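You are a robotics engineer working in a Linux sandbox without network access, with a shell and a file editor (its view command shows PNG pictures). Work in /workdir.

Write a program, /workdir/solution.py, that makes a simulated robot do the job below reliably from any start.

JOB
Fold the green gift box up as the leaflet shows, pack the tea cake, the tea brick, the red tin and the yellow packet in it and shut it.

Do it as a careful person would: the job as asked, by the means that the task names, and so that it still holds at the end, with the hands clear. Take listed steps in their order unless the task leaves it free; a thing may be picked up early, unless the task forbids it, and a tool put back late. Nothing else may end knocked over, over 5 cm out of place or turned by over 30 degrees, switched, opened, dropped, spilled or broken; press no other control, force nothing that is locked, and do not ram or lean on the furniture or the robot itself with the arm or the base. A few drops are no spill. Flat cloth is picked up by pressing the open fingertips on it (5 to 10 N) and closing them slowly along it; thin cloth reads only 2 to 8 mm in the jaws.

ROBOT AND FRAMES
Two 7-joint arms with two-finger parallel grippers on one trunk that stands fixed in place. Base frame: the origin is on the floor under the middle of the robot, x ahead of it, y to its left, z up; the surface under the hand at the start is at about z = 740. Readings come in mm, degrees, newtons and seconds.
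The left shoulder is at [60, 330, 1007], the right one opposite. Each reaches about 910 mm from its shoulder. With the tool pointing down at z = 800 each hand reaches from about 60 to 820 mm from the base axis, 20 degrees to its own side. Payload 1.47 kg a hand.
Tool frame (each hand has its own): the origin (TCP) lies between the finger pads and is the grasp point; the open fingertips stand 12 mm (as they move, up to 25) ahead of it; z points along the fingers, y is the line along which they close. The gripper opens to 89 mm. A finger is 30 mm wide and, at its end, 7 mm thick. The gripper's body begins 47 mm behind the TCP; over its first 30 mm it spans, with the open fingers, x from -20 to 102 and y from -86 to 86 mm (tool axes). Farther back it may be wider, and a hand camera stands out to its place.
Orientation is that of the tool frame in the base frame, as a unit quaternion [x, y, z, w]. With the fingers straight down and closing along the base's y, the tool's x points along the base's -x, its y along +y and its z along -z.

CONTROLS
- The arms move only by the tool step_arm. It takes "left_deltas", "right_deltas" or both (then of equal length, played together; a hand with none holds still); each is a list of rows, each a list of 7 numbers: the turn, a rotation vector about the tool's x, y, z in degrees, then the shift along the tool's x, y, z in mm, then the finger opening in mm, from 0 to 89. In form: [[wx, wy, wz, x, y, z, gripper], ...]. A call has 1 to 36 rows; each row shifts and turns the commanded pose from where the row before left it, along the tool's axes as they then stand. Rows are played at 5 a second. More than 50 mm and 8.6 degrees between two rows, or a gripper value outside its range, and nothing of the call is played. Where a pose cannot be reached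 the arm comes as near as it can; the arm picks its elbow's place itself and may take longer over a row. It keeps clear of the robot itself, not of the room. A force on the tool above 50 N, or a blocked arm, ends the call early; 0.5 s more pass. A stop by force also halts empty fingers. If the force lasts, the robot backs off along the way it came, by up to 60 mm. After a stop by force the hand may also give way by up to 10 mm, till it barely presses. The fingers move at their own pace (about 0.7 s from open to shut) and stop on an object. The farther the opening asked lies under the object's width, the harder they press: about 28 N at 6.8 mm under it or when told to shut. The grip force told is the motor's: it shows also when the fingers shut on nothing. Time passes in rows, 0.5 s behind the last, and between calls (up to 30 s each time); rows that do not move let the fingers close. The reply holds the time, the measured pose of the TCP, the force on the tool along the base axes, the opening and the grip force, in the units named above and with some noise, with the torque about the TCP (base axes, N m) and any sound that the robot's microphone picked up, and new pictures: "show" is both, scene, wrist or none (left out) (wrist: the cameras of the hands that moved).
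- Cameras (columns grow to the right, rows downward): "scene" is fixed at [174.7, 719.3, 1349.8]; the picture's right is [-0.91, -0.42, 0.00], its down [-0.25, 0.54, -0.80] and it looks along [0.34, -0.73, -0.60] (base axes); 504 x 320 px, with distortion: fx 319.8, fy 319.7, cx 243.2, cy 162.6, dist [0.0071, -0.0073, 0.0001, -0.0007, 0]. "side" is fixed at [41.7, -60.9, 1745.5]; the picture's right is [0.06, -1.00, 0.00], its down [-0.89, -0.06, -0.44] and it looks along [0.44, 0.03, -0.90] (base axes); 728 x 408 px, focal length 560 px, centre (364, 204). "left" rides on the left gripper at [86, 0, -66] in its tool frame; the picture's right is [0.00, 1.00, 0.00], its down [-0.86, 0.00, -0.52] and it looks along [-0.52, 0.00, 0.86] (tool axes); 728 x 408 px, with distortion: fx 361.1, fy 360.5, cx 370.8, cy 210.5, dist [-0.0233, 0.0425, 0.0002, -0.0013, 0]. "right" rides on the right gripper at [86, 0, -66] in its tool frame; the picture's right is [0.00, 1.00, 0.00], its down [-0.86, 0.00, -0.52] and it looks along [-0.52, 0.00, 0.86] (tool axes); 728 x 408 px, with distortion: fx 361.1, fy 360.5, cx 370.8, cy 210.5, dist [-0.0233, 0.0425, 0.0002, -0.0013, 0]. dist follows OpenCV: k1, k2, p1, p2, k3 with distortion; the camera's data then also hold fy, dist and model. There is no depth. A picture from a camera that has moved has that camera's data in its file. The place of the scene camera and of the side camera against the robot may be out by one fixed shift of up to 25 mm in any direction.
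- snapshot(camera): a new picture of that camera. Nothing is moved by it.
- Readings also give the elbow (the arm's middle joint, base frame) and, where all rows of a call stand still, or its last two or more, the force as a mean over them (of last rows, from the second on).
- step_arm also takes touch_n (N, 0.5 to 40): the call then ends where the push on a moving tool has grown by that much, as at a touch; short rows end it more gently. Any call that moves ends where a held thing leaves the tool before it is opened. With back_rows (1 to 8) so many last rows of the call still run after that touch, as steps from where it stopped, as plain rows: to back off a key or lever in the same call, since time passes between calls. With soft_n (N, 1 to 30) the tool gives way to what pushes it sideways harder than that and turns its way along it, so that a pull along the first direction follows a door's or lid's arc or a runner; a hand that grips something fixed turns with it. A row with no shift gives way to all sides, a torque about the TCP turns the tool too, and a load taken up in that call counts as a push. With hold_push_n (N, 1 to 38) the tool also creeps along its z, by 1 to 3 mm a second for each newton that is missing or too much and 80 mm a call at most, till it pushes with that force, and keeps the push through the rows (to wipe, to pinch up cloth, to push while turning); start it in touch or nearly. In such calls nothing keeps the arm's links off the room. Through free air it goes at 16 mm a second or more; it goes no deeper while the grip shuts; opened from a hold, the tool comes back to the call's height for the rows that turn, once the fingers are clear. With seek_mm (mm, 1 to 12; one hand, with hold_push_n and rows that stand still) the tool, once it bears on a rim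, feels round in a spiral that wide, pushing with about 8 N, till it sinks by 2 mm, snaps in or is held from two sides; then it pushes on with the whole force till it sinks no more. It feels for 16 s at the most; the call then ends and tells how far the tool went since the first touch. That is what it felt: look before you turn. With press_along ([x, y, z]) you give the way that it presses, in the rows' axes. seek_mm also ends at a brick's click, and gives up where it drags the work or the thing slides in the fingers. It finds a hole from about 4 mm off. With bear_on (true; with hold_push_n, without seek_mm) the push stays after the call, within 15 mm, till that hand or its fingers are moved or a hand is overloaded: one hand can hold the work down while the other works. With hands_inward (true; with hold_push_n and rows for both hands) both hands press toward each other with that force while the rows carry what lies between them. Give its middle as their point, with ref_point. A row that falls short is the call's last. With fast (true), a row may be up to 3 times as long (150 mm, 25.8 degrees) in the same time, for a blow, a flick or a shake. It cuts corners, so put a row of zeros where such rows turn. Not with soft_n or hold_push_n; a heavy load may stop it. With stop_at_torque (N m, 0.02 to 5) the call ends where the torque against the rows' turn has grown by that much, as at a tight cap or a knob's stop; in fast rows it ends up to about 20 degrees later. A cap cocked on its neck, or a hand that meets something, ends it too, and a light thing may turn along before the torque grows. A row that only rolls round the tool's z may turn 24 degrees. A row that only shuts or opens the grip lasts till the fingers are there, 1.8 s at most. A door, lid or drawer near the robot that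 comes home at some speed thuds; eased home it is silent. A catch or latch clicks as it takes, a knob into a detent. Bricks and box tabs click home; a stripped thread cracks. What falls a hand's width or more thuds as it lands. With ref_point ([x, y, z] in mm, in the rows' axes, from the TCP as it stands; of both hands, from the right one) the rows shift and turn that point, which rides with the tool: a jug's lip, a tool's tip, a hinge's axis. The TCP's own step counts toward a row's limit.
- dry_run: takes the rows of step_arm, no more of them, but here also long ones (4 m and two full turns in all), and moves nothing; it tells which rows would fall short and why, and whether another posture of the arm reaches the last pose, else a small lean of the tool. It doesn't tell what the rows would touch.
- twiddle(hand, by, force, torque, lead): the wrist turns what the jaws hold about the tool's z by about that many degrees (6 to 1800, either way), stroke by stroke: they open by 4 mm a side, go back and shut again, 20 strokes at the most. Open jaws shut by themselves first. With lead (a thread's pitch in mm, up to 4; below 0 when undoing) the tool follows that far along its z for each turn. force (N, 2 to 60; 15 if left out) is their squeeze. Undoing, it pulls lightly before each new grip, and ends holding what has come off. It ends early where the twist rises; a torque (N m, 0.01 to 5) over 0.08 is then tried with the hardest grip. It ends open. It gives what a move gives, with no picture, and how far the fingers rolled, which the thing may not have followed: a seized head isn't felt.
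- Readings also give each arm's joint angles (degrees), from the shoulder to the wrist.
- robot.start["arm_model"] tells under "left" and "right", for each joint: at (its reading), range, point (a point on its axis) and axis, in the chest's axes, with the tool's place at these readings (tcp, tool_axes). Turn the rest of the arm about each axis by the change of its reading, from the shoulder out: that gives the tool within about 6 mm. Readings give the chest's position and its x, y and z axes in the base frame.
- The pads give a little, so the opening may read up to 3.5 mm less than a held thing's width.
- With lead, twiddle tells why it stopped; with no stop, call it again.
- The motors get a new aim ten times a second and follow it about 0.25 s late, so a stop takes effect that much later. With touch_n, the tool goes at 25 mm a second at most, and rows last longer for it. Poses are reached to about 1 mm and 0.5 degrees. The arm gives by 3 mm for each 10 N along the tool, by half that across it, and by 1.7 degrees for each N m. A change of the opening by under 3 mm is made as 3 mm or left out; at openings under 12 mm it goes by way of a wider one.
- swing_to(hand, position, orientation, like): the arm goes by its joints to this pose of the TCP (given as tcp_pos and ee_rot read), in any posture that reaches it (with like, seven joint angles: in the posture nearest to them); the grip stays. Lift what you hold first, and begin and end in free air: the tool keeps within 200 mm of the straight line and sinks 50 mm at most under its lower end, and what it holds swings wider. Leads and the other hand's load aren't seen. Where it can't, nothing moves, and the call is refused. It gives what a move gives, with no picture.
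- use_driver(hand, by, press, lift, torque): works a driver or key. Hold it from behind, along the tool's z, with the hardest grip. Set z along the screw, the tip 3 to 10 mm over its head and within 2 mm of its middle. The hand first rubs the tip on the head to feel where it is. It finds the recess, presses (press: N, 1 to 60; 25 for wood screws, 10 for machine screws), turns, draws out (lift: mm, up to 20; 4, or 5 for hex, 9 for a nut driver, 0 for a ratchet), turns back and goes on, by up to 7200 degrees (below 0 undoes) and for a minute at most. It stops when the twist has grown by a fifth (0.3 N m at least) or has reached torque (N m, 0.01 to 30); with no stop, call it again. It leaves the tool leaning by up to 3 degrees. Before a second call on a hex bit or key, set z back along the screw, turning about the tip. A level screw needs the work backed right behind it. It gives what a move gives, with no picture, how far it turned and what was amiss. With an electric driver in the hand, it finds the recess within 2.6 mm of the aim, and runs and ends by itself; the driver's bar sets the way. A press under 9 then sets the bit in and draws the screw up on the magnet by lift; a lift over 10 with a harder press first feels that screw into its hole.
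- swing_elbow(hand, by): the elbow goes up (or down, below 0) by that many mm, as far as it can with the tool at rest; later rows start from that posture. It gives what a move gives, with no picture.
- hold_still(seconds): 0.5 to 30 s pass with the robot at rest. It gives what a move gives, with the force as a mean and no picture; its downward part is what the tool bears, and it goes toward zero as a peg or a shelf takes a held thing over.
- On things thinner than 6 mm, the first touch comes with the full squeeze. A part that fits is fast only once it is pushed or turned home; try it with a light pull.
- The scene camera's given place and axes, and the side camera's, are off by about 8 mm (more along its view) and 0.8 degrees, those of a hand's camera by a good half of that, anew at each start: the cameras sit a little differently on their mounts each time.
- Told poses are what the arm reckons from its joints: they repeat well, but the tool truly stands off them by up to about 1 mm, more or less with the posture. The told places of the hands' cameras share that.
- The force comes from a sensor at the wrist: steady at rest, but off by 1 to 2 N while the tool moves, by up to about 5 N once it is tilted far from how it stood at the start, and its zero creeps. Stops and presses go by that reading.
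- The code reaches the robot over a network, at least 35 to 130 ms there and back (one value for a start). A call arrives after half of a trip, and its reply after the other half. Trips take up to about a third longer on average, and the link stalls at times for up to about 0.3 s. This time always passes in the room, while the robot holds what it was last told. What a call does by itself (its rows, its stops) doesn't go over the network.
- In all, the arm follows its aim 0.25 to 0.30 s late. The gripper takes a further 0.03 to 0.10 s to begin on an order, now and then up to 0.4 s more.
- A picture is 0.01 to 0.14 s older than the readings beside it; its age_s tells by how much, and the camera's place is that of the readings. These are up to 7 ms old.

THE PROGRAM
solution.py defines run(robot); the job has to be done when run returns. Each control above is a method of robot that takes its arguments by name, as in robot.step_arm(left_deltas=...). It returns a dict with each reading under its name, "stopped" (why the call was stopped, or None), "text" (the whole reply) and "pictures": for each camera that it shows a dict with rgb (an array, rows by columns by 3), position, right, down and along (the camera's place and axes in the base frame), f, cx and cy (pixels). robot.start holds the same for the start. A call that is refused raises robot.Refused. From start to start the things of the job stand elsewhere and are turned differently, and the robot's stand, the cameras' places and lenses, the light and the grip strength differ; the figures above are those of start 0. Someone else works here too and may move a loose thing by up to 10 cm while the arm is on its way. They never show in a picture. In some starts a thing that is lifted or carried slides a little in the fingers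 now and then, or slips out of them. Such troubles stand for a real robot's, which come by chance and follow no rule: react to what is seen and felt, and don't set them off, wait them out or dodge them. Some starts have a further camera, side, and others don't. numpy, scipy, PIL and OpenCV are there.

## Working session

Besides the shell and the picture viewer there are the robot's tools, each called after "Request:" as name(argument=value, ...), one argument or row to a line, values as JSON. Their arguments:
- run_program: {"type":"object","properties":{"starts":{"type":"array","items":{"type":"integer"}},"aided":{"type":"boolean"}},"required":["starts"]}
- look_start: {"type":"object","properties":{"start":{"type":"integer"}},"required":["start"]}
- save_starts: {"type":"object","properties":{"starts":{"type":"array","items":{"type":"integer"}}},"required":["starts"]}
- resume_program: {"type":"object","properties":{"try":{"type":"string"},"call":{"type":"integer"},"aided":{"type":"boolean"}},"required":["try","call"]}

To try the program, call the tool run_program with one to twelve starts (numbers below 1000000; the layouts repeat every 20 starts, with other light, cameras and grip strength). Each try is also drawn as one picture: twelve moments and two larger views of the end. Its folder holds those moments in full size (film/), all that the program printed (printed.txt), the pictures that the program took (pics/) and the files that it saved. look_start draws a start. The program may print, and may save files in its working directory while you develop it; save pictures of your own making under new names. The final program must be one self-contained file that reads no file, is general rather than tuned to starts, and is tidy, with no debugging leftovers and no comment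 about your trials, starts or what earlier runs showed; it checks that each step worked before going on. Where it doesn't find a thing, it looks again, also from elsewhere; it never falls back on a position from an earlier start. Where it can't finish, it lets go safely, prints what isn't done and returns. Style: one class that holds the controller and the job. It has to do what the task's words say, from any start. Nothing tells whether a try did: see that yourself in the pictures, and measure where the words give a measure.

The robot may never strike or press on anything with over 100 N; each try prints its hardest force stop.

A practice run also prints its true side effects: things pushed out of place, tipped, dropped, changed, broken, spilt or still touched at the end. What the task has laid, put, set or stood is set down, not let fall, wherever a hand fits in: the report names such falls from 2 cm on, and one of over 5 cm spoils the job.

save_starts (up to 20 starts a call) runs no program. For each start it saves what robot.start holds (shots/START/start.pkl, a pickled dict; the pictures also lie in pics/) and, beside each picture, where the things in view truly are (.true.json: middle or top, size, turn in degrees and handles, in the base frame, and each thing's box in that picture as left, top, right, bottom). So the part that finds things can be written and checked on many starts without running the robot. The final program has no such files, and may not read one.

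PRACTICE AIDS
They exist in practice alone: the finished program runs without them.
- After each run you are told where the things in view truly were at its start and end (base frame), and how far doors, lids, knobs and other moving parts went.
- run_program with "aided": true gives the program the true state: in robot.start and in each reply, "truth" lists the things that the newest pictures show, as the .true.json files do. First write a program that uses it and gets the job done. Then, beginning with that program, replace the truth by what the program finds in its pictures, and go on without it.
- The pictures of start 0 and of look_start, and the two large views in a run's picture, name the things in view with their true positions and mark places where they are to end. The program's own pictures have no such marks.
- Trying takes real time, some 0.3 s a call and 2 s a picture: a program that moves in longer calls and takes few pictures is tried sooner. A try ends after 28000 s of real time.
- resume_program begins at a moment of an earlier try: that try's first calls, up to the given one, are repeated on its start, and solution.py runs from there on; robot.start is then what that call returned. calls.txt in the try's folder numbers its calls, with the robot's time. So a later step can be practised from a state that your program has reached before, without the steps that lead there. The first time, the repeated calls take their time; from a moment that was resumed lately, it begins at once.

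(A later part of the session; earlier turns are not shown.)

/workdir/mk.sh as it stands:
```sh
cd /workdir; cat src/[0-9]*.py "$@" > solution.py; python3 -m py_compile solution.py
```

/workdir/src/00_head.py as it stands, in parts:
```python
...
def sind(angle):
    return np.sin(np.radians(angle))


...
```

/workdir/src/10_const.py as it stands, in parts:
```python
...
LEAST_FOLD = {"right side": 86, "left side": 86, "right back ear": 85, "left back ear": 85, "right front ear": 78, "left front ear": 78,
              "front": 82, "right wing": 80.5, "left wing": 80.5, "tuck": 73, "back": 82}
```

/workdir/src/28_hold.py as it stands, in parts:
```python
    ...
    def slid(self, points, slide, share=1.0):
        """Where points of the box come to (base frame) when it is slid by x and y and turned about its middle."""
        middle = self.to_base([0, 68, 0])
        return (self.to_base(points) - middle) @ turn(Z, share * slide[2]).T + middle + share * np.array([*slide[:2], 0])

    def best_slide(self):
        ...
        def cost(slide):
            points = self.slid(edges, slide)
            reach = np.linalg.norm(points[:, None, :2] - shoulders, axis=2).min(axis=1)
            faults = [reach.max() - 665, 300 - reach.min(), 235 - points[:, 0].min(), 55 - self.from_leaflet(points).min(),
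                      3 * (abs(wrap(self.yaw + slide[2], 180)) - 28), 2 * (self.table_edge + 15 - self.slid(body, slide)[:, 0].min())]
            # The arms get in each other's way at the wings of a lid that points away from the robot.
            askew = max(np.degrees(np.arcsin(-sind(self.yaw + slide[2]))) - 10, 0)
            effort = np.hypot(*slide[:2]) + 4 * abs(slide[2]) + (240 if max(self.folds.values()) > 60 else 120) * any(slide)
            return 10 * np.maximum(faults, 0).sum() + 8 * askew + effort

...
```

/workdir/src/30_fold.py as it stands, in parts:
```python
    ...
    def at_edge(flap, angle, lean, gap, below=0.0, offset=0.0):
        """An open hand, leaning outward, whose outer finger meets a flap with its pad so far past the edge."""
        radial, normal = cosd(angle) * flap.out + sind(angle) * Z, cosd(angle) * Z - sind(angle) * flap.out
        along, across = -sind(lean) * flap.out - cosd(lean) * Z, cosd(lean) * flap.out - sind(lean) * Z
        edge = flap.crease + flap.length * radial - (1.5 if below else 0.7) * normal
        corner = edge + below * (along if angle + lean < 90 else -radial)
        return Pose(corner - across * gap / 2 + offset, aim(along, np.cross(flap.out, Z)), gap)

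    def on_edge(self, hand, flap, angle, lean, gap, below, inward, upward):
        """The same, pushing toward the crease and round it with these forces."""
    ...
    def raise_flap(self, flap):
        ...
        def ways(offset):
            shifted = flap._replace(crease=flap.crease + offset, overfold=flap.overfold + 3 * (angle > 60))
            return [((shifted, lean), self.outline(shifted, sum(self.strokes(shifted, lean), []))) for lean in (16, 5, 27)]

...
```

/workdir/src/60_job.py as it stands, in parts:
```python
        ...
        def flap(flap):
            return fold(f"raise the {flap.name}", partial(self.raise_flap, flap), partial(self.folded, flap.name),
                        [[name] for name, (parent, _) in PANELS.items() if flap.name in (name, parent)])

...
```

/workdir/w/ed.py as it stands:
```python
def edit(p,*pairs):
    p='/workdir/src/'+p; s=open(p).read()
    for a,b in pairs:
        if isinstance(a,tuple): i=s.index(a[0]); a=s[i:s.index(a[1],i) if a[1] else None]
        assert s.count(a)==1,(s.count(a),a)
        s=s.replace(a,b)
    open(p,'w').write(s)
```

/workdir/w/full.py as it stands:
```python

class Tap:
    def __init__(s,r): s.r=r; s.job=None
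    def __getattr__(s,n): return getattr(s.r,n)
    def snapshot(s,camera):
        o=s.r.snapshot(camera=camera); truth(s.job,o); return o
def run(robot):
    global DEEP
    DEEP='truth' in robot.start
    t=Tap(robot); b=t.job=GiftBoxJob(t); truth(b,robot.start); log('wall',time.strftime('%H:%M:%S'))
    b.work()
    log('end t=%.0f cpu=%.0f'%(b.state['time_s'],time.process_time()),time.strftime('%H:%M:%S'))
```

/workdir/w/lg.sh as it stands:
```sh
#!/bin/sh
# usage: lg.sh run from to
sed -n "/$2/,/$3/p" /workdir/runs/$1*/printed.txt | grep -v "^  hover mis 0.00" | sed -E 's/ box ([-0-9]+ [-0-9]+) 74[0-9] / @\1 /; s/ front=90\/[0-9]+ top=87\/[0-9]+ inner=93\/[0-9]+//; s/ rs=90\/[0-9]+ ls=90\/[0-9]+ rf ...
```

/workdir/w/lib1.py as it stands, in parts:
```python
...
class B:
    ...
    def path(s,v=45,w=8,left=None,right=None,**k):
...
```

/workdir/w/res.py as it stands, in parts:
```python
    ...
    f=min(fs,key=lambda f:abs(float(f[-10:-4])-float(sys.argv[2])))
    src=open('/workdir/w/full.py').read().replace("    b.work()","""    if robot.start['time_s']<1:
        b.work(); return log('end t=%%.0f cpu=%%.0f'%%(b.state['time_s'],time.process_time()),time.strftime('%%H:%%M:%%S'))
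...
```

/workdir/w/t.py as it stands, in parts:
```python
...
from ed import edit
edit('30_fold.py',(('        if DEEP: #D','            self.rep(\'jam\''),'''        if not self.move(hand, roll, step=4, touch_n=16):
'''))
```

```bash
cd /workdir; python3 - <<'E'
import sys; sys.path.insert(0,'/workdir/w')
from ed import edit
edit('28_hold.py',('''            # The arms get in each other's way at the wings of a lid that points away from the robot.
            askew = max(np.degrees(np.arcsin(-sind(self.yaw + slide[2]))) - 10, 0)
''','''            # Both arms have to reach the lid, and they get in each other's way there if it points away from the robot.
            stretch = cdist(self.slid([[0, 219, 0]], slide)[:, :2], shoulders).max() - 675
            askew = np.degrees(np.arcsin(-sind(self.yaw + slide[2]))) - 14
'''),('''+ 8 * askew + effort''','''+ 5 * max(stretch, 0) + 8 * max(askew, 0) + effort'''))
edit('30_fold.py',('overfold=flap.overfold + 3 * (angle > 60))','overfold=flap.overfold + further)'),
('''np.cross(flap.out, Z)
        # The farther the holding''','''np.cross(flap.out, Z)
        further = np.clip(1.5 * (LEAST_FOLD[flap.name] - angle), 1, 4) if angle > 60 else 0
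        # The farther the holding'''))
E
sh mk.sh w/full.py; cd w; (python3 r1.py 0 1 2 3 4 5 6 7 8 9 > r1a.txt 2>&1 &) ; python3 r1.py 10 11 12 13 14 15 16 17 18 19 > r1b.txt 2>&1; sleep 20; cat r1a.txt r1b.txt | cut -c1-330
```

```text
0 room (-15,0,-15) 25s/758
1 room (-15,30,0) | sides 14(15,23,27;110) 28s/760
2 room (0,0,0) 36s/730
3 room (0,0,0) 33s/723
4 room (-150,60,-10)  tin>67 cket>85 41s/803
5 room (-60,0,0) | sides 14(21,23,17;010) 35s/767
6 room (75,-60,-5) | pack p6 p10 38s/761
7 room (0,0,0) | sides 13(22,24,27;210) 41s/734
8 room (-105,60,-10) cket>160 36s/784
9 room (0,0,0) 36s/743
10 room (0,0,0) 25s/735
11 room (-135,60,0) cake>54 34s/793
12 room (-75,60,-5) cake>76 32s/784
13 room (0,0,0) | wings 12(23,9,40;010) | pack p7 42s/731
14 room (15,0,20) rick>50 34s/775
15 room (-75,30,0) | wings 11(23,24,14;010) | pack p5 40s/768
16 room (-90,60,-5) 35s/769
17 room (30,0,0) rick>45 | pack p11 p2 43s/774
18 room (0,0,-15) rick>50 37s/779
19 room (-15,0,5) 39s/758
```

```bash
cd /workdir; w/lg.sh 077_start135 "== lock the front wall" "== raise the right wing" | cut -c1-170; w/lg.sh 077_start120 "== pack the tea cake" "== pack the tea brick"
```

```text
== lock the front wall t=468 cpu=93
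pair 25 ('right', 22, 23, 38, 0, 1, 0)
 press r [ 3. 43.3 9.1] F[ 1.9 8.3 36.8] g33.2 @530 25 -172 0
 square l [ -0.7 -167.6 52.9] F[ 0.1 -0.2 -0.2] g56.1 front=0 top=1 inner=0 rs=91 ls=92 rfe=90 lfe=90 @531 26 -172 0
 edge l [ -1.6 -152.6 5.2] F[-0.1 -6.1 8.1] g57.7 @531 26 -172 0
 preload l [ -1.6 -151.3 4.7] F[ -2.3 -15.6 6.6] g59.5 @531 26 -172 0
 first l [ 3.8 -128.3 42.2] F[-0.4 -3.8 0.4] g55.2 inner=39 front=7 top=11 @530 25 -172 0
 laden [ 0.1 -3. 0.2] [-0.1 -0.2 0. ]
 pinch l [ -1.2 -89.2 47.7] F[ 2. -0.1 -0.5] g3.7 front=81 top=5 inner=5 rs=91 ls=92 rfe=90 lfe=90 @530 25 -172 0
 behind l [ -1.4 -152.9 55. ] F[-0.2 -0.1 -0.5] g25.1 front=33 top=49 inner=13 rs=91 ls=92 rfe=90 lfe=90 @531 25 -172 0
 up l [ -1.9 -69.9 53. ] F[ 1.7 -3.4 6. ] g33.2 front=90 top=60 inner=19 rs=91 ls=92 rfe=90 lfe=90 @531 25 -172 0
 roll l [ -5.4 -71.2 19.6] F[ 5. -14.6 19.7] g42.5 front=91 top=97 inner=59 rs=91 ls=92 rfe=92 lfe=93 @532 22 -173 0
 clamp l [ -5.6 -70.4 15.9] F[ 0.4 1.6 16.3] g45.0 front=91 top=97 inner=59 @532 21 -173 0
 clamp l [ -4.7 -72.6 15.8] F[ 4.2 -1.5 18.5] g41.9 front=91 top=84 inner=78 @532 22 -172 0
 clamp l [ -4. -75.4 11.9] F[ 1.8 -4. 13.5] g37.5 front=91 top=70 inner=102 @532 22 -172 0
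 clamp l [ -2.4 -78. 8.5] F[ 3.6 -5.4 10.1] g34.1 front=91 top=81 inner=100 @531 22 -172 0 heard: click, click
Trouble while trying to lock the front wall: the inner wall sticks on the floor.
 look mis 0.003 vs truth 1.2 -0.5 0.2 vs last 1.0 -3.9 0.3 front=85/90 top=117/81 inner=-3/98 rs=89/91 ls=93/91 rfe=84/90 lfe=90/90 rbe=92/90 lbe=94/92
 tea brick 0.51 [ 7. -2.] 1
 yellow packet 0.42 [-3. 14.] -10
== lock the front wall t=592 cpu=116
pair 25 ('right', 22, 24, 46, 0, 1, 0)
 hover mis 0.032 vs truth 0.9 -0.9 -0.6 vs last -0.2 -0.4 -0.8
 press r [-0.9 45. 13.4] F[ 0.3 -0.2 24.2] g30.7 @530 21 -172 0
 clamp l [ -1.2 -78.8 5.8] F[ 0.7 -1.8 2.5] g9.3 front=90 top=82 inner=99 @530 21 -172 0
 press l [ -0.4 -76.7 51.8] F[ 0.7 0.3 25.7] g0.0 @531 21 -172 0
 press l [ 47.9 -77.5 51.3] F[ 2.3 -1.1 36.5] g0.0 @531 21 -172 0
 press l [-47.5 -76.6 51.2] F[ 1.2 0. 34.8] g0.0 @531 20 -172 0
 home 0 l [-47.1 -77.9 64.1] F[-0.3 -0.1 0.1] g0.0 front=89 top=93 inner=86 @531 20 -172 0
 look mis 0.003 vs truth -1.0 1.4 0.5 vs last -1.2 0.9 0.3 rbe=89/90 lbe=91/92
 tea cake 0.71 [-4. 5.] 
 yellow packet 0.45 [ -1. -10.] 0
== raise the right wing t=672 cpu=123
== pack the tea cake t=847 cpu=132
Trouble while trying to pack the tea cake: the fingers met something at the tea cake.
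 look mis 0.002 vs truth -0.4 1.0 0.2 vs last 0.0 -0.1 -0.1 tuck=81/84 rbe=91/92 lbe=92/92 rw=81/80 lw=79/80
== pack the tea cake t=869 cpu=138
 grip l [ -88. -190.8 3.6] F[-0.2 0.2 0.2] g55.1 @454 86 171 0
 down l [-36.5 -31.4 5.1] F[ 0.6 -0.1 0.2] g55.1 @454 86 171 0
 look mis 0.002 vs truth -0.2 0.8 0.1 vs last 0.2 -0.2 -0.0 tuck=81/84 rbe=92/92 lbe=92/92 rw=81/80 lw=79/80
== pack the tea brick t=901 cpu=143
```

```bash
cd /workdir; cat src/00_head.py src/12_model.py
```

```text
"""Folds the green gift box, packs the four teas in it and shuts it.

Box frame: origin on the table under the middle of the box's floor, y toward the lid, z up.
Lengths are in mm, angles in degrees, forces in N.
"""
import re
from collections import namedtuple
from contextlib import suppress
from functools import partial
from itertools import product

import cv2
import numpy as np
from scipy.spatial.distance import cdist
from scipy.spatial.transform import Rotation

X, Y, Z = np.eye(3)
HANDS = ("left", "right")
OTHER = {"left": "right", "right": "left"}

# A way point: the place of the fingertips' middle, the tool's axes and the opening.
Pose = namedtuple("Pose", "tip axes gap")
# How an arm can work through way points: the first of them, their widest opening and the joint angles above and at them.
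Plan = namedtuple("Plan", "merit hand flipped start gap trail")
# A panel on a level crease: a point on the crease, the way it points while flat, its length and how far to bend it.
Flap = namedtuple("Flap", "name crease out length overfold")
# A step of the job: what to do, how to tell that it is done and the groups of creases that it may leave at any angle.
Step = namedtuple("Step", "goal action done doubtful")


class Failure(Exception):
    """A step that could not be done."""


def sind(angle):
    return np.sin(np.radians(angle))


def cosd(angle):
    return np.cos(np.radians(angle))


def unit(vector):
    return np.asarray(vector, float) / np.linalg.norm(vector)


def turn(axis, angle):
    return Rotation.from_rotvec(unit(axis) * np.radians(angle)).as_matrix()


def wrap(angle, period=360):
    return (angle + period / 2) % period - period / 2


def aim(along, camera_side):
    """Tool axes with the fingers along one direction and the camera toward another."""
    z = unit(along)
    x = unit(camera_side - z * (camera_side @ z))
    return np.column_stack([x, np.cross(z, x), z])


def tip_lead(gap):
    """How far the fingertips stand ahead of the TCP at an opening."""
    return float(np.interp(gap, [0, 15, 30, 50, 70, 89], [24.1, 24.8, 24.6, 22.6, 18.6, 12.2]))

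def mirrored(half):
    """The outline of a panel that is symmetric in x, from its right half."""
    return half + [(-x, y) for x, y in half[::-1]]


def both_sides(name, parent, outline):
    return {"right " + name: (parent.format("right"), outline),
            "left " + name: (parent.format("left"), [(-x, y) for x, y in outline[::-1]])}


# The flat blank: each panel's parent and outline. Its crease runs from the first corner to the last, the panel to the right.
PANELS = {"floor": (None, mirrored([(86.5, -81.6), (86.5, 81.6)])),
          "front": ("floor", mirrored([(-89, -81.6), (-89, -128.7)])),
          "top": ("front", mirrored([(-85, -128.7), (-84.5, -135.4)])),
          "inner": ("top", mirrored([(-84.5, -135.4), (-81.5, -181.5), (-66, -181.5), (-63, -184.5), (-33, -184.5), (-30, -181.5)])),
          "back": ("floor", mirrored([(87.3, 81.6), (87.3, 128.5)])),
          "lid": ("back", mirrored([(83, 128.5), (83, 281.5)])),
          "tuck": ("lid", mirrored([(78, 281.5), (66, 322)])),
          **both_sides("side", "floor", [(86.5, -78.2), (134.2, -78.2), (134.2, 78.2), (86.5, 78.2)]),
          **both_sides("front ear", "{} side", [(90.5, -78.2), (90.5, -138.8), (122.3, -138.8), (132.4, -119.5), (132.4, -78.2)]),
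          **both_sides("back ear", "{} side", [(132.4, 78.2), (132.4, 112.5), (122.5, 132.8), (90.5, 132.8), (90.5, 78.2)]),
          **both_sides("wing", "lid", [(82, 135.8), (91, 137.5), (105, 149.5), (113.5, 162), (121.5, 178.5), (121.5, 261.2), (82, 276.5)])}
WOOD = np.array([160, 115, 62])  # Pictures are balanced so that the table has this colour.

# A hand camera's picture, free of distortion: its colours, where they are not hidden, and the camera's lens, place and axes.
Sight = namedtuple("Sight", "hand rgb clear lens place axes")
# Where a pattern matches best (base frame), and how well on a scale up to 1.
Match = namedtuple("Match", "score spot heading")


def ramp(value, low, high):
    return np.clip((value - low) / (high - low), 0, 1)


def shares(rgb):
    return np.moveaxis(rgb / (rgb.sum(axis=-1, keepdims=True) + 10), -1, 0)


def greenness(rgb):
    red, green, _ = shares(rgb)
    return ramp(green - red, -0.095, 0.08)


def redness(rgb):
    red, green, blue = shares(rgb)
    return ramp(red - 2 * green + blue, 0, 0.08)


def yellowness(rgb):
    _, green, blue = shares(rgb)
    return ramp(green - blue, 0.18, 0.22) * (1 - greenness(rgb))


def whiteness(rgb):
    return ramp(shares(rgb)[2], 0.22, 0.25) * ramp(greenness(rgb), 0.9, 0.6) * (1 - redness(rgb)) * ramp(rgb[..., 1], 70, 100)


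def woodness(rgb):
    return ramp(np.abs(shares(rgb) - shares(WOOD)[:, None, None]).max(axis=0), 0.055, 0.035)


def plainness(rgb):
    """A brown ground, in light or in shade, without print on it."""
    red, green, blue = np.moveaxis(cv2.morphologyEx(rgb, cv2.MORPH_CLOSE, np.ones((13, 13))) + 1, -1, 0)
    brown = (np.abs(green / red - 0.66) < 0.16) & (np.abs(green / red - blue / green - 0.16) < 0.17) & (red > 45)
    return brown * np.maximum(ramp(rgb[..., 0] / red, 0.6, 0.94), rgb[..., 1] > 0.92 * rgb[..., 0])


def spans(x, y, length, width, grown=0.0):
    return (np.abs(x) < length / 2 + grown) & (np.abs(y) < width / 2 + grown)


# Patterns tell, at places in a thing's own frame, where a colour should be and where it should not, once or several times.

def blank_pattern(x, y):
    inside = spans(x, y + 3, 268, 272) | spans(x, y - 218, 242, 100) | spans(x, y - 50, 166, 466) | spans(x, y - 300, 144, 42)
    return inside, spans(x, y - 68, 268, 506, 25) & ~inside


def leaflet_pattern(x, y):
    """The white margin along the leaflet's foot; x points to its back."""
    inside = spans(x - 10, y, 20, LEAFLET_WIDTH)
    return inside, spans(x + 5, y, 50, LEAFLET_WIDTH + 120) & ~inside


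def edge_pattern(x, y):
    """The table's front edge."""
    return spans(x - 12, y, 24, 1000), spans(x + 12, y, 24, 1000)


def rim(beyond):
    return np.abs(beyond + 3.5) < 3.5, np.abs(beyond - 3.5) < 3.5


def round_rim(diameter):
    return lambda x, y: rim(np.hypot(x, y) - diameter / 2)


def square_rim(length, width):
    return lambda x, y: rim(np.maximum(np.abs(x) - length / 2, np.abs(y) - width / 2))


def brick_pattern(x, y):
    """The brick has the table's colour: what shows there are its emblem and the two words under it."""
    emblem = (np.hypot(x / 8.5, (y - 7.5) / 7.5) < 1) & (y < 7.5)
    words = [spans(x + at, y + 6.6, 17, 5.4) for at in (10, -10)]
    blank = ~spans(x, y - 5, 21, 13) & ~spans(x, y + 6.6, 40, 8)
    return blank & spans(x, y - 6, 36, 20), emblem, blank & spans(x + 14, y + 6.6, 22, 18), words[0], blank & spans(x - 14, y + 6.6, 22, 18), words[1]


# What shows of a thing: a pattern in a colour at some heights, the turn that leaves it the same, the least score to trust
# and whether it only shows against the green card.
Sign = namedtuple("Sign", "colour pattern heights period least on_card", defaults=[False])
# A tea: its width and length, the turn that leaves it the same (0: any), its place in the box and its signs.
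Tea = namedtuple("Tea", "name width length symmetry place signs")
TEAS = [Tea("tea cake", 56, 56, 0, (-36, -31), [Sign(whiteness, round_rim(56), [15], 1, 0.55)]),
        Tea("tea brick", 42, 58, 180, (38, -30), [Sign(woodness, square_rim(58, 42), [22], 180, 0.6, True),
                                                   Sign(plainness, brick_pattern, [19], 360, 0.22)]),
        Tea("red tin", 53, 53, 0, (-36, 37), [Sign(redness, round_rim(53), [CARD, 21], 1, 0.38)]),
        Tea("yellow packet", 50, 50, 90, (37, 38.5), [Sign(yellowness, square_rim(50, 50), [CARD, 21], 90, 0.38)])]

SPARE_GAP, SQUEEZE = 24, 5  # How much wider than a tea the fingers open, and how much narrower they aim to hold it.

OVERVIEWS = [(420, 270), (600, 380), (330, 440)]
PLACE_DOUBT = {"x": 100, "y": 100, "yaw": 20}
MOUNT_DOUBT = dict(enumerate([5, 5, 7, 0.5, 0.5, 0.5]))
```

```bash
cd /workdir; cat src/24_vision.py src/25_see.py
```

```text
    # ---- pictures

    def sight(self, hand):
        """Takes a picture with a hand's camera."""
        picture = self.robot.snapshot(camera=hand)["pictures"][hand]
        lens = np.array([[picture["f"], 0, picture["cx"]], [0, picture.get("fy", picture["f"]), picture["cy"]], [0, 0, 1]])
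        rgb = cv2.undistort(np.ascontiguousarray(picture["rgb"]), lens, np.array(picture.get("dist", [0] * 5), float)).astype(np.float32)
        if hand not in self.tints:
            lit = rgb[rgb.sum(axis=2) > 120]
            by_warmth = lit[np.argsort(lit[:, 0] / (lit[:, 1] + 1))]
            self.tints[hand] = (WOOD / np.median(by_warmth[len(lit) * 5 // 10:len(lit) * 9 // 10], axis=0)).astype(np.float32)
        rgb *= self.tints[hand]
        sight = Sight(hand, rgb, None, lens, np.array(picture["position"], float),
                      np.column_stack([picture["right"], picture["down"], picture["along"]]))
        hidden = (rgb.max(axis=2) < np.where(self.covered(sight, hand), 45, 4)) | self.covered(sight, OTHER[hand])
        return sight._replace(clear=cv2.erode(np.float32(~hidden), np.ones((7, 7)), borderValue=0))

    def covered(self, sight, hand):
        """The part of a picture that an arm may cover."""
        mask = np.zeros(sight.rgb.shape[:2], np.uint8)
        middles, radii = self.spheres(hand, self.joints(hand)[None], self.gap[hand])
        for point, radius in zip(self.in_camera(sight, middles[0]), radii):
            if point[2] > radius:
                cv2.circle(mask, np.round(self.pixels(sight, point)).astype(int).tolist(), int(1.3 * radius * sight.lens[0, 0] / point[2]), 1, -1)
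        return mask > 0

    def in_camera(self, sight, points, mount=None):
        """Points of the base frame in a camera's frame; a mount is the camera's shift and turn from its told place."""
        mount = self.mounts[sight.hand] if mount is None else mount
        return ((points - sight.place) @ sight.axes - mount[:3]) @ Rotation.from_rotvec(mount[3:], degrees=True).as_matrix()

    @staticmethod
    def pixels(sight, points):
        return points[..., :2] / np.maximum(points[..., 2:], 1) * np.diag(sight.lens)[:2] + sight.lens[:2, 2]

    def coloured(self, sights, colour, points):
        """How much of a colour the pictures show at a grid of points; nearer cameras count more."""
        amount, weight = 0, 1e-3
        for sight in sights:
            seen = self.in_camera(sight, points)
            where = self.pixels(sight, seen).astype(np.float32)
            worth = cv2.remap(sight.clear, where, None, cv2.INTER_LINEAR) * (400 / np.maximum(seen[..., 2], 100)) ** 4
            amount, weight = amount + worth * colour(cv2.remap(sight.rgb, where, None, cv2.INTER_LINEAR)), weight + worth
        return (amount / weight).astype(np.float32)

    def search(self, sights, colour, pattern, size, heights, headings, middle=(600, 0), extent=(450, 700), grain=2.0):
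        """Looks within so far of a spot for a pattern of a size, whose colour shows at all these heights over the table."""
        xs, ys = (np.arange(at - far, at + far, grain) for at, far in zip(middle, extent))
        amount = np.min([self.coloured(sights, colour, np.stack(np.broadcast_arrays(xs[:, None], ys, self.table + height), axis=-1))
                         for height in heights], axis=0)
        best = Match(-1, None, 0)
        across = grain * np.arange(-int(size / grain), int(size / grain) + 1)
        for heading in headings:
            patches = pattern(across[:, None] * cosd(heading) + across * sind(heading), across * cosd(heading) - across[:, None] * sind(heading))
            count = len(patches) // 2
            kernels = [np.float32(count * inside / inside.sum() - outside / outside.sum()) for inside, outside in zip(patches[::2], patches[1::2])]
            scores = np.prod([cv2.filter2D(amount, -1, kernel, delta=1 - count, borderType=cv2.BORDER_CONSTANT).clip(0) for kernel in kernels], axis=0) ** (1 / count)
            i, j = np.unravel_index(scores.argmax(), scores.shape)
            if scores[i, j] > best.score:
                best = Match(float(scores[i, j]), np.array([xs[i], ys[j]]), float(heading))
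        return best

    @staticmethod
    def faces(folds):
        """Each panel's corners on its inner and its outer face (box frame) with the creases at these angles, the lowest first."""
        frames, faces = {"floor": (np.eye(3), np.zeros(3))}, {}
        for name, (parent, outline) in PANELS.items():
            corners = np.c_[outline, np.full(len(outline), CARD / 2)]
            if parent:
                (axes, shift), bent = frames[parent], turn(corners[0] - corners[-1], folds[name])
                frames[name] = axes @ bent, shift + axes @ (corners[0] - bent @ corners[0])
            axes, shift = frames[name]
            faces[name] = corners @ axes.T + shift + np.array([1, -1])[:, None, None] * CARD / 2 * axes[:, 2]
        return dict(sorted(faces.items(), key=lambda item: item[1][..., 2].mean()))

    def placed(self, points, values):
        """Points of the box in the base frame, with the box where the values have it."""
        return points @ turn(Z, values["yaw"]).T + [values["x"], values["y"], self.table]

    def drawn(self, sight, shrink, values):
        """How green each pixel of a shrunk picture would be; the card's cut edges are not green."""
        faces = self.faces(values)
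        mount = np.array([values.get(i, known) for i, known in enumerate(self.mounts[sight.hand])])
        points = self.in_camera(sight, self.placed(np.vstack([pair.reshape(-1, 3) for pair in faces.values()]), values), mount)
        pixels = np.round(16 * np.clip((self.pixels(sight, points) + 0.5) * 3 / shrink - 0.5, -1e5, 1e5)).astype(np.int32)
        size = np.array(sight.clear.shape) // shrink
        image, first = np.zeros(3 * size, np.uint8), 0
        for name, pair in faces.items():
            inner, outer = slice(first, first + len(pair[0])), slice(first + len(pair[0]), first + 2 * len(pair[0]))
            first = outer.stop
            near, far = (inner, outer) if (points[outer][0] - points[inner][0]) @ points[inner][0] > 0 else (outer, inner)
            if pair[..., 2].max() > 2 * CARD:
                cv2.fillPoly(image, [pixels[far]], 255 * (name in ("front", "top", "inner", "back", "lid")), shift=4)
            cv2.fillPoly(image, [pixels[near]], 255, shift=4)
        return cv2.resize(image, size[::-1].tolist(), interpolation=cv2.INTER_AREA).astype(np.float32) / 255

    def telling(self, sight, values):
        """Where a picture is clear and shows no tea, not the leaflet's green prints nor, once packing has begun, the inside of the box."""
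        clear, cube = sight.clear.copy(), np.array(list(product((-1, 1), (-1, 1), (0, 1))))
        blocks = [cube * [30, 30, 24] + [*seen.spot, self.table] for seen in self.teas.values()]
        if self.set_down:
            blocks.append(self.placed(cube * [72, 68, 24], values))
        if self.leaflet:
            face = [(z * np.tan(np.radians(LEAFLET_LEAN)), y * LEAFLET_WIDTH, z)
                    for y, z in product(np.linspace(-0.5, 0.5, 9), np.linspace(15, LEAFLET_HEIGHT, 6))]
            blocks.append(face @ turn(Z, self.leaflet.heading).T + [*self.leaflet.spot, self.table])
        for points in (self.in_camera(sight, block) for block in blocks):
            ahead = points[points[:, 2] > 30]
            if len(ahead) > len(points) / 2:
                cv2.fillConvexPoly(clear, cv2.convexHull(np.round(self.pixels(sight, ahead)).astype(np.int32)), 0)
        return clear

    @staticmethod
    def shrunk(image, shrink):
        rows, columns = np.array(image.shape) // shrink
        return cv2.resize(image[:rows * shrink, :columns * shrink], (int(columns), int(rows)), interpolation=cv2.INTER_AREA)

    def comparer(self, sights, shrink, about):
        """A function that tells, pixel by pixel, how the box as some values describe it differs from the shrunk pictures."""
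        seen = [(self.shrunk(greenness(sight.rgb) * clear, shrink), self.shrunk(clear, shrink))
                for sight in sights for clear in [self.telling(sight, about)]]
        return lambda values: np.concatenate([cv2.GaussianBlur(self.drawn(sight, shrink, values) * clear - green, (0, 0), 1).ravel()
                                              for sight, (green, clear) in zip(sights, seen)])

    def belief(self):
        return {"x": self.origin[0], "y": self.origin[1], "yaw": self.yaw, **self.folds}

    def believe(self, values):
        self.origin, self.yaw = np.array([values["x"], values["y"]]), values["yaw"]
        self.folds = {name: values[name] for name in self.folds}
        self.corners = np.vstack([np.linspace(inner, np.roll(inner, 1, axis=0), 6, endpoint=False).reshape(-1, 3)
                                  for inner, _ in self.faces(self.folds).values()])

    def expect(self, folds):
        self.believe({**self.belief(), **folds})

    def fitted(self, sights, values, doubts, shrinks):
        """Adjusts the values that are in doubt (by so much each) till the box looks as in the pictures."""
        names, doubt = list(doubts), np.array(list(doubts.values()), float)
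        nudge = np.array([{"x": 0.6, "y": 0.6, "yaw": 0.2, 0: 0.6, 1: 0.6, 2: 1, 3: 0.1, 4: 0.1, 5: 0.15}.get(name, 1.2) for name in names])
        first = numbers = np.array([values[name] for name in names], float)
        for shrink in shrinks:
            compare = self.comparer(sights, shrink, {**values, **dict(zip(names, numbers))})

            def misses(numbers):
                return compare({**values, **dict(zip(names, numbers))})

            for _ in range(3 if shrink < 8 else 8):
                slopes = np.array([(misses(numbers + step) - misses(numbers - step)) / (2 * step.sum()) for step in np.diag(nudge * shrink)])
                change = np.linalg.solve(slopes @ slopes.T * shrink + np.diag(doubt ** -2),
                                         slopes @ misses(numbers) * shrink + (numbers - first) / doubt ** 2)
                numbers = numbers - change
                if np.abs(change / nudge).max() < 0.4 * shrink:
                    break
        return {**values, **dict(zip(names, numbers))}

    def likeliest(self, sights, values, grid, shrink):
        """Tries every combination of some values on a grid, and keeps the one that looks most as in the pictures."""
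        compare = self.comparer(sights, shrink, values)
        return min(({**values, **dict(zip(grid, numbers))} for numbers in product(*grid.values())), key=lambda tried:
                   shrink * (compare(tried) ** 2).sum() + sum(abs(tried[name] - values[name]) for name in grid) / 20)

    def misfit(self, sights, values):
        """The share of the box's picture, with the green that adjoins it and a margin, that is not as the values have it."""
        near = []
        for sight in sights:
            drawn = self.drawn(sight, 2, values) > 0.5
            _, patches = cv2.connectedComponents((drawn | (self.shrunk(greenness(sight.rgb) * sight.clear, 2) > 0.8)).astype(np.uint8))
            near.append(cv2.dilate(np.isin(patches, patches[drawn]).astype(np.float32), np.ones((9, 9))).ravel())
        return (self.comparer(sights, 2, values)(values) ** 2 * np.concatenate(near)).sum() / (np.sum(near) + 1)

    # ---- looking

    def view(self, hand, target, roll=0.0, sideways=25.0, distance=350.0, alone=True):
        """Brings a hand's camera over a spot on the table (base frame); the hand is rolled and leans to its own side."""
        side, ways = 1 if hand == "left" else -1, []
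        for handicap, forward in zip(range(0, 10, 2), (-8, 0, 10, 20, 30)):
            axes = turn(Z, -self.yaw) @ turn(X, -side * sideways) @ turn(Y, -forward) @ aim(-Z, turn(Z, side * roll) @ -X)
            ways.append((handicap, [Pose(self.to_box([*target, self.table]) + axes @ [0.23 * distance, 0, -distance], axes, 89)]))
        self.travel(self.best_plan(ways, [hand], [False])[0], alone)

    def overview(self, x, y):
        """Pictures from high over the table, so far ahead and so far to either side."""
        for hand, side in zip(HANDS, (1, -1)):
            self.view(hand, (x, side * y), 0, 0, 400, hand == HANDS[0])
        return [self.sight(hand) for hand in HANDS]

    def box_middle(self):
        return self.to_base((self.corners.min(axis=0) + self.corners.max(axis=0)) / 2)[:2]

    def box_sights(self, roll=0.0):
        for hand in HANDS:
            self.view(hand, self.box_middle(), roll, alone=hand == HANDS[0])
        return [self.sight(hand) for hand in HANDS]

    def note_leaflet(self, sights):
        seen = self.search(sights, whiteness, leaflet_pattern, 290, [CARD], range(-40, 41, 2), (750, 0), (400, 600), 4)
        if seen.score > (0.7 if self.leaflet else 0.4):
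            self.leaflet = seen

    def note_teas(self, sights):
        """Follows the teas outside the box that someone has moved."""
        for tea in TEAS:
            if tea.name in self.teas and not self.set_down.get(tea.name):
                seen = self.spotted(tea, sights, self.teas[tea.name].spot, (140, 140))
                if seen and np.linalg.norm(seen.spot - self.teas[tea.name].spot) > 25:
                    self.teas[tea.name] = seen

    def survey(self):
        """Finds the blank, the leaflet, the table's edge and height and the teas, and learns how the cameras sit."""
        for x, y in OVERVIEWS:
            sights = self.overview(x, y)
            blank = self.search(sights, greenness, blank_pattern, 380, [CARD], range(0, 360, 5), grain=5)
            if blank.score < 0.5:
                continue
            self.expect({"x": blank.spot[0], "y": blank.spot[1], "yaw": blank.heading})
            for hand, roll in product(HANDS, (-70, 70)):
                self.view(hand, self.box_middle(), roll, 10)
                sights.append(self.sight(hand))
            self.note_leaflet(sights)
            self.feel_table()
            if self.calibrate(sights):
                self.note_leaflet(sights)
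                self.table_edge = self.search(sights, woodness, edge_pattern, 510, [0], [0], (300, 0), (250, 500), 4).spot[0]
                self.teas = {tea.name: seen for tea in TEAS for seen in [self.spotted(tea, sights)] if seen}
                log("survey", self.table, self.table_edge, self.leaflet, self.mounts) #D
                return self.look()
        raise Failure("the flat gift box was not found")

    def feel_table(self):
        """Learns the table's height from a touch on the box's floor."""
        plan, (over, down) = self.best_plan([(lean / 3, [self.pressing(CARD * Z, turn(Z, -self.yaw) @ -X, lean, lift) for lift in (30, 0)])
                                             for lean in (0, 12, 24)])
        hand = self.travel(plan)
        if self.move(hand, [down._replace(tip=down.tip - 25 * Z)], step=3, touch_n=4):
            raise Failure("the table was not felt")
        self.table += self.pose(hand, aimed=False).tip[2] - down.tip[2]
        self.let_go(hand)

    def calibrate(self, sights):
        """Learns each camera's mount from its pictures of the flat blank; tells whether they all agree."""
        turned = self.to_base([0, 136, 0])
        for start in (self.belief(), {**self.belief(), "x": turned[0], "y": turned[1], "yaw": self.yaw + 180}):
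            misfits = []
            for hand in HANDS:
                own = [sight for sight in sights if sight.hand == hand]
                start = self.fitted(own, {**start, **dict.fromkeys(MOUNT_DOUBT, 0)}, {**PLACE_DOUBT, **MOUNT_DOUBT}, (8, 4, 2, 1))
                self.mounts[hand] = np.array([start[i] for i in MOUNT_DOUBT])
                misfits.append(self.misfit(own, start))
            log("calibrate %.4f %.4f" % tuple(misfits)) #D
            if max(misfits) < 0.01:
                self.believe(start)
                return True
        return False

    def any_angles(self, creases):
        """The angles that creases may have; an ear that wasn't turned in is flat or bent a little the other way."""
        if creases[0].endswith("ear"):
            return {creases[0]: np.r_[-45:1:5, 40:121:5] if creases[0] in self.turned else range(-45, 1, 5)}
        return dict.fromkeys(creases, range(0, 121, 5 * len(creases)))

    def measure(self, sights, values, doubtful):
        """Fits the box to the pictures; each group of doubtful creases may be bent by any amount."""
        values = self.fitted(sights, values, PLACE_DOUBT, (8, 4))
        for _ in range(2):
            for group in doubtful:
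                values = self.likeliest(sights, values, self.any_angles(group), 2 if len(group) == 1 else 4)
            values = self.fitted(sights, values, {**PLACE_DOUBT, **{name: 10 for group in doubtful for name in group}}, (4, 2))
        return self.fitted(sights, values, {**PLACE_DOUBT, **{name: 3 for name in self.folds if values[name] and name not in self.locked}}, (1,))

    def recognised(self, sights, doubtful):
        """The values that fit the pictures best; the search widens till the box looks as in them."""
        before, found = self.belief(), []
        shapes = [self.any_angles(group) for group in doubtful]
        around = {name: before[name] + np.arange(-3, 4) * step for name, step in (("x", 35), ("y", 35), ("yaw", 12))}
        loose = [[name] for name in self.folds if name not in self.locked]
        for stage, (grids, unsure) in enumerate((([], []), (shapes, []), ([around], []), ([*shapes, around], loose))):
            values = before
            for grid in grids:
                values = self.likeliest(sights, values, grid, 8)
            values = self.measure(sights, values, doubtful + unsure)
            found.append((self.misfit(sights, values) + 0.002 * stage, values))
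            if min(misfit for misfit, _ in found) < 0.015:
                break
        log("searches", *["%.3f" % misfit for misfit, _ in found]) if len(found) > 1 else 0 #D
        return min(found, key=lambda entry: entry[0])[1]

    def look(self, *doubtful):
        """Measures where the box stands, how far its creases are bent and where the teas in sight are."""
        for roll in (0, 50, -40):
            with suppress(Failure):
                sights = self.box_sights(roll)
                values = self.recognised(sights, [group for group in doubtful if group[0] not in self.locked])
                self.compare_truth("look", sights, values) #D
                if self.misfit(sights, values) < 0.05:
                    self.believe(values)
                    self.note_leaflet(sights)
                    self.note_teas(sights)
                    self.sights = sights
                    self.dump() #D
                    return
        raise Failure("the box can't be made out")

    def confirm(self, hand):
        """Makes sure, from where a hand hovers, that the box still stands about where it was seen.

        One close picture can mislead, so each alarm, which leads to a proper look, widens what passes for the same step.
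        """
        sights = [self.sight(hand)]
        values = self.fitted(sights, self.belief(), {"x": 3, "y": 3, "yaw": 1}, (8, 4, 2))
        self.compare_truth("hover", sights, values) #D
        near = np.array([*self.pose(hand).tip[:2], 0])
        shift, misfit = np.linalg.norm(self.placed(near, values) - self.to_base(near)), self.misfit(sights, values)
        log('  shift %.1f' % shift) if shift > 4 else 0 #D
        if max(shift / 9, misfit / 0.08) > 1 + self.alarms:
            self.alarms += 1
            raise Failure("the box seems to have moved")

    def on_card(self, spot):
        x, y, _ = self.to_box([*spot, 0])
        return abs(x) < 80 and -80 < y < 280

    def spotted(self, tea, sights, middle=(540, 0), extent=(360, 700), grain=2.0):
        """Where the pictures show a tea, on the table or on the card; None if they don't.

        Shade weakens a sign, so less of it will do just where the tea is expected.
        """
        near = max(middle[0] - extent[0], self.table_edge - 10)
        middle, extent = ((near + middle[0] + extent[0]) / 2, middle[1]), ((middle[0] + extent[0] - near) / 2, extent[1])
        for colour, pattern, heights, period, least, needs_card in tea.signs:
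            seen = self.search(sights, colour, pattern, 48, heights, np.arange(0, period, 4 * grain), middle, extent, grain)
            if tea.name in self.teas and np.linalg.norm(seen.spot - self.teas[tea.name].spot) < 8:
                least *= 0.6
            if seen.score > least and seen.spot[0] > self.table_edge + 12 and (not needs_card or self.on_card(seen.spot)):
                self.compare_tea(tea, seen, least) #D
                return seen
        return None

    def find_tea(self, tea):
        """Looks all over the table for a tea."""
        for overview in (None, *OVERVIEWS):
            seen = self.spotted(tea, self.overview(*overview) if overview else self.box_sights())
            if seen:
                return seen
        raise Failure(f"the {tea.name} was not found")
```

```bash
cd /workdir; for f in runs/07[67]_*/printed.txt; do echo $(echo $f | cut -c6-17) $(grep -m1 "^survey" $f | cut -c8-13) $(grep -m2 "^  press" $f | sed -E 's/  press (.) \[.* ([-0-9.]+) *\] F\[.* ([-0-9.]+) *\] g.*box [-0-9]+ [-0-9]+ ([0-9]+).*/\1 z\2 F\3 \4/') $(grep -m1 "^  roll" $f | sed -E 's/ +/ /g; s/rs=.*//'); done
```

```text
076_start102 740.90 l z8.3 F35.9 741 r z8. F38.8 741 roll r [ 1.8 -67.4 12.2] F[ 0.6 -0.7 4.8] g31.2 front=90 top=98 inner=50
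076_start103 740.4 r z8.4 F37.1 741 l z8.9 F35.1 741 roll l [ -0.9 -69.6 12.6] F[ 3. -4.9 5.9] g29.6 front=90 top=98 inner=51
076_start104 740.30 l z2.8 F10.5 742 r z2.3 F12.2 741 roll l [ -1.7 -67. 12.5] F[-0.6 -0.2 4.2] g31.2 front=90 top=98 inner=50
076_start105 739.90 l z3. F10. 741 r z3.1 F10.5 741 roll l [ -1.4 -68.9 10.7] F[-1.2 0.5 3.1] g28.9 front=90 top=97 inner=55
076_start106 740.00 l z2.5 F12.1 741 r z2.9 F10.4 741 roll l [ -0.3 -67.8 10.8] F[-0.1 -1. 2.3] g31.6 front=90 top=97 inner=52
076_start109 740.40 l z8.6 F37. 741 r z7.8 F35.2 741 roll l [ -0.6 -66.7 11.3] F[1.5 0.2 3.3] g30.4 front=90 top=97 inner=52
076_start110 740.70 r z7.9 F35.9 741 r z9.3 F36.2 741 roll l [ -0.9 -67.8 11.5] F[ 0.3 -1.5 3.8] g31.1 front=89 top=80 inner=69
076_start111 740.60 l z2.3 F10.9 741 r z1.9 F9.4 741 roll l [ -0.6 -68.5 10.7] F[ 0.6 -2.4 1.7] g31.0 front=89 top=72 inner=78
076_start112 739.80 l z2.9 F11.7 741 r z3.4 F10.8 741 roll l [ -2.6 -68.2 13.3] F[ 0.2 -4.9 7.7] g32.3 front=90 top=97 inner=49
076_start115 739.50 l z3.4 F10.4 741 r z4.1 F11.8 741 roll l [ -1.7 -66.8 11.7] F[-1.2 1.6 3.3] g30.7 front=90 top=98 inner=52
076_start116 741.10 l z1.6 F9.5 741 r z2. F9.9 741 roll l [ -1.5 -68. 11.7] F[-1.4 -0.9 5.2] g31.2 front=90 top=98 inner=50
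076_start119 740.6 r z2.2 F9.8 741 l z2.1 F10.7 741 roll r [ 0.9 -67.2 12.2] F[-0. -2.4 6. ] g32.1 front=90 top=98 inner=48
077_start120 740.40 l z2.4 F8.3 741 r z2.9 F8.4 741 roll l [ -0.6 -66.8 11.5] F[0.5 0.1 3.2] g31.4 front=90 top=98 inner=50
077_start122 740.40 l z8.4 F35.7 741 r z7.1 F40.2 741 roll r [ -0. -70.4 9.9] F[ 0.5 -3.3 -0.3] g25.5 front=90 top=96 inner=52
077_start124 740.90 l z2.1 F9.7 741 r z2.4 F10.9 741 roll l [ -0.8 -68.3 13.1] F[-0.2 -1.8 6.4] g30.4 front=90 top=98 inner=49
077_start126 740.70 l z2.4 F11.6 741 r z2.5 F9.4 741 roll l [ -0. -67.9 11.2] F[ 1.8 -1.1 3.2] g30.9 front=90 top=98 inner=51
077_start128 740.6 l z3. F9.4 741 r z2.4 F8.9 741 roll l [ -1.2 -67.6 13.4] F[ 0.4 -0.3 5.1] g31.3 front=90 top=98 inner=48
077_start131 740.70 l z2.5 F10.7 741 r z2.2 F10.3 741 roll l [ -1.6 -67.5 14.1] F[ 0.3 -2.8 6.9] g31.6 front=90 top=98 inner=48
077_start132 740.40 l z2.3 F11.2 741 r z2.8 F10. 741 roll l [ -3. -68.3 13.9] F[-2.9 -2.8 5.3] g31.2 front=90 top=98 inner=49
077_start134 739.80 l z3.5 F10.6 741 r z3.1 F13.2 741 roll l [ -1.2 -66.9 11.2] F[0. 1.7 3.5] g30.9 front=90 top=98 inner=51
077_start135 738.10 l z4.6 F14.5 741 r z6. F15.2 742 roll l [ -5.4 -71.2 19.6] F[ 5. -14.6 19.7] g42.5 front=91 top=97 inner=59
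077_start136 740.30 l z2.9 F8.9 741 r z2.4 F10.5 741 roll l [ -2.3 -67.1 13.9] F[ 0.1 -3.2 6.4] g32.3 front=90 top=98 inner=47
077_start138 740.60 l z2.2 F13.2 741 r z2.2 F10.3 741 roll l [ -0.4 -67.7 11.6] F[ 1.4 -0.8 5.2] g30.8 front=90 top=98 inner=51
077_start139 740.50 r z4. F10.7 741 l z2.6 F9.2 741 roll r [ 0.9 -68.3 11.7] F[ 0.5 -2.8 4.8] g31.6 front=90 top=97 inner=51
```

```bash
cd /workdir; head -12 runs/077_start135/printed.txt | cut -c1-250; sed -n 14,31p runs/077_start135/calls.txt | tr '\n' ';'; echo; sed -n 14,31p runs/077_start131/calls.txt | tr '\n' ';'; echo; for f in runs/07[0-5]_*/printed.txt; do echo -n "$(echo $f | cut -c15-17 | tr -d /p):$(grep -m1 "^survey" $f | cut -c8-12) "; done
```

```text
wall 16:29:16
overfold 140
calibrate 0.0018 0.0017
survey 738.1000411997941 346 Match(score=0.9037705659866333, spot=array([794, -20]), heading=0.0) {'left': array([ 0.1,  0.4, -9. , -0.1,  0.3,  0.4]), 'right': array([  1.4,   0.1, -12.1,  -0.1,  -0.1,  -0.4])}
  look mis 0.003 vs truth -0.8 0.1 0.6 vs last 1.6 -1.2 -0.1
  tea cake 0.70 [-2.  7.] 
== raise the right side t=92 cpu=40
== make room t=92 cpu=40
slide (-45, 0, 0)
pair 31 ('left', 25, 25, 207, 0, 0, 0)
  hover mis 0.005 vs truth -1.9 -0.6 0.1 vs last -1.1 -0.7 -0.5
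  press l [  24.5 -107.6    4.6] F[ 1.3 -1.9 14.5] g61.7 box 568 26 741 -174 0
14 30.8 s swing_to;15 32.2 s step_arm;16 32.3 s snapshot;17 37.3 s swing_to;18 38.7 s step_arm;19 38.8 s snapshot;20 42.5 s swing_to;21 44.2 s step_arm;22 47.4 s step_arm;23 49.2 s step_arm;24 78.8 s step_arm;25 81.4 s swing_to;26 85.0 s swing_to;27 86.4 s step_arm;28 90.7 s swing_to;29 92.0 s step_arm;30 92.1 s snapshot;31 92.2 s snapshot;
14 33.2 s swing_to;15 34.7 s step_arm;16 34.8 s snapshot;17 39.4 s swing_to;18 40.8 s step_arm;19 40.9 s snapshot;20 46.1 s swing_to;21 48.7 s swing_to;22 51.3 s step_arm;23 54.3 s step_arm;24 56.1 s step_arm;25 83.2 s step_arm;26 87.2 s swing_to;27 88.6 s step_arm;28 92.0 s swing_to;29 93.4 s step_arm;30 93.5 s snapshot;31 93.6 s snapshot;
42:740.5 62:740.7 52:740.8 53:740.7 54:741.1 55:741.4 56:740.7 57:740.4 58:740.8 59:740.4 60:739.6 61:741.1 63:741.0 64:740.8 65:740.9 66:741.1 69:740.8 70:741.4 71:740.1 72:740.7 73:739.9 75:741.0 76:740.9 78:740.2 79:740.3 84:740.2 80:739.8 81:741.4 82:741.0 83:740.9 87:739.3 88:741.1 90:740.7 92:740.8 93:739.7 94:741.1 97:740.7 98:741.1 83: 83: 
```

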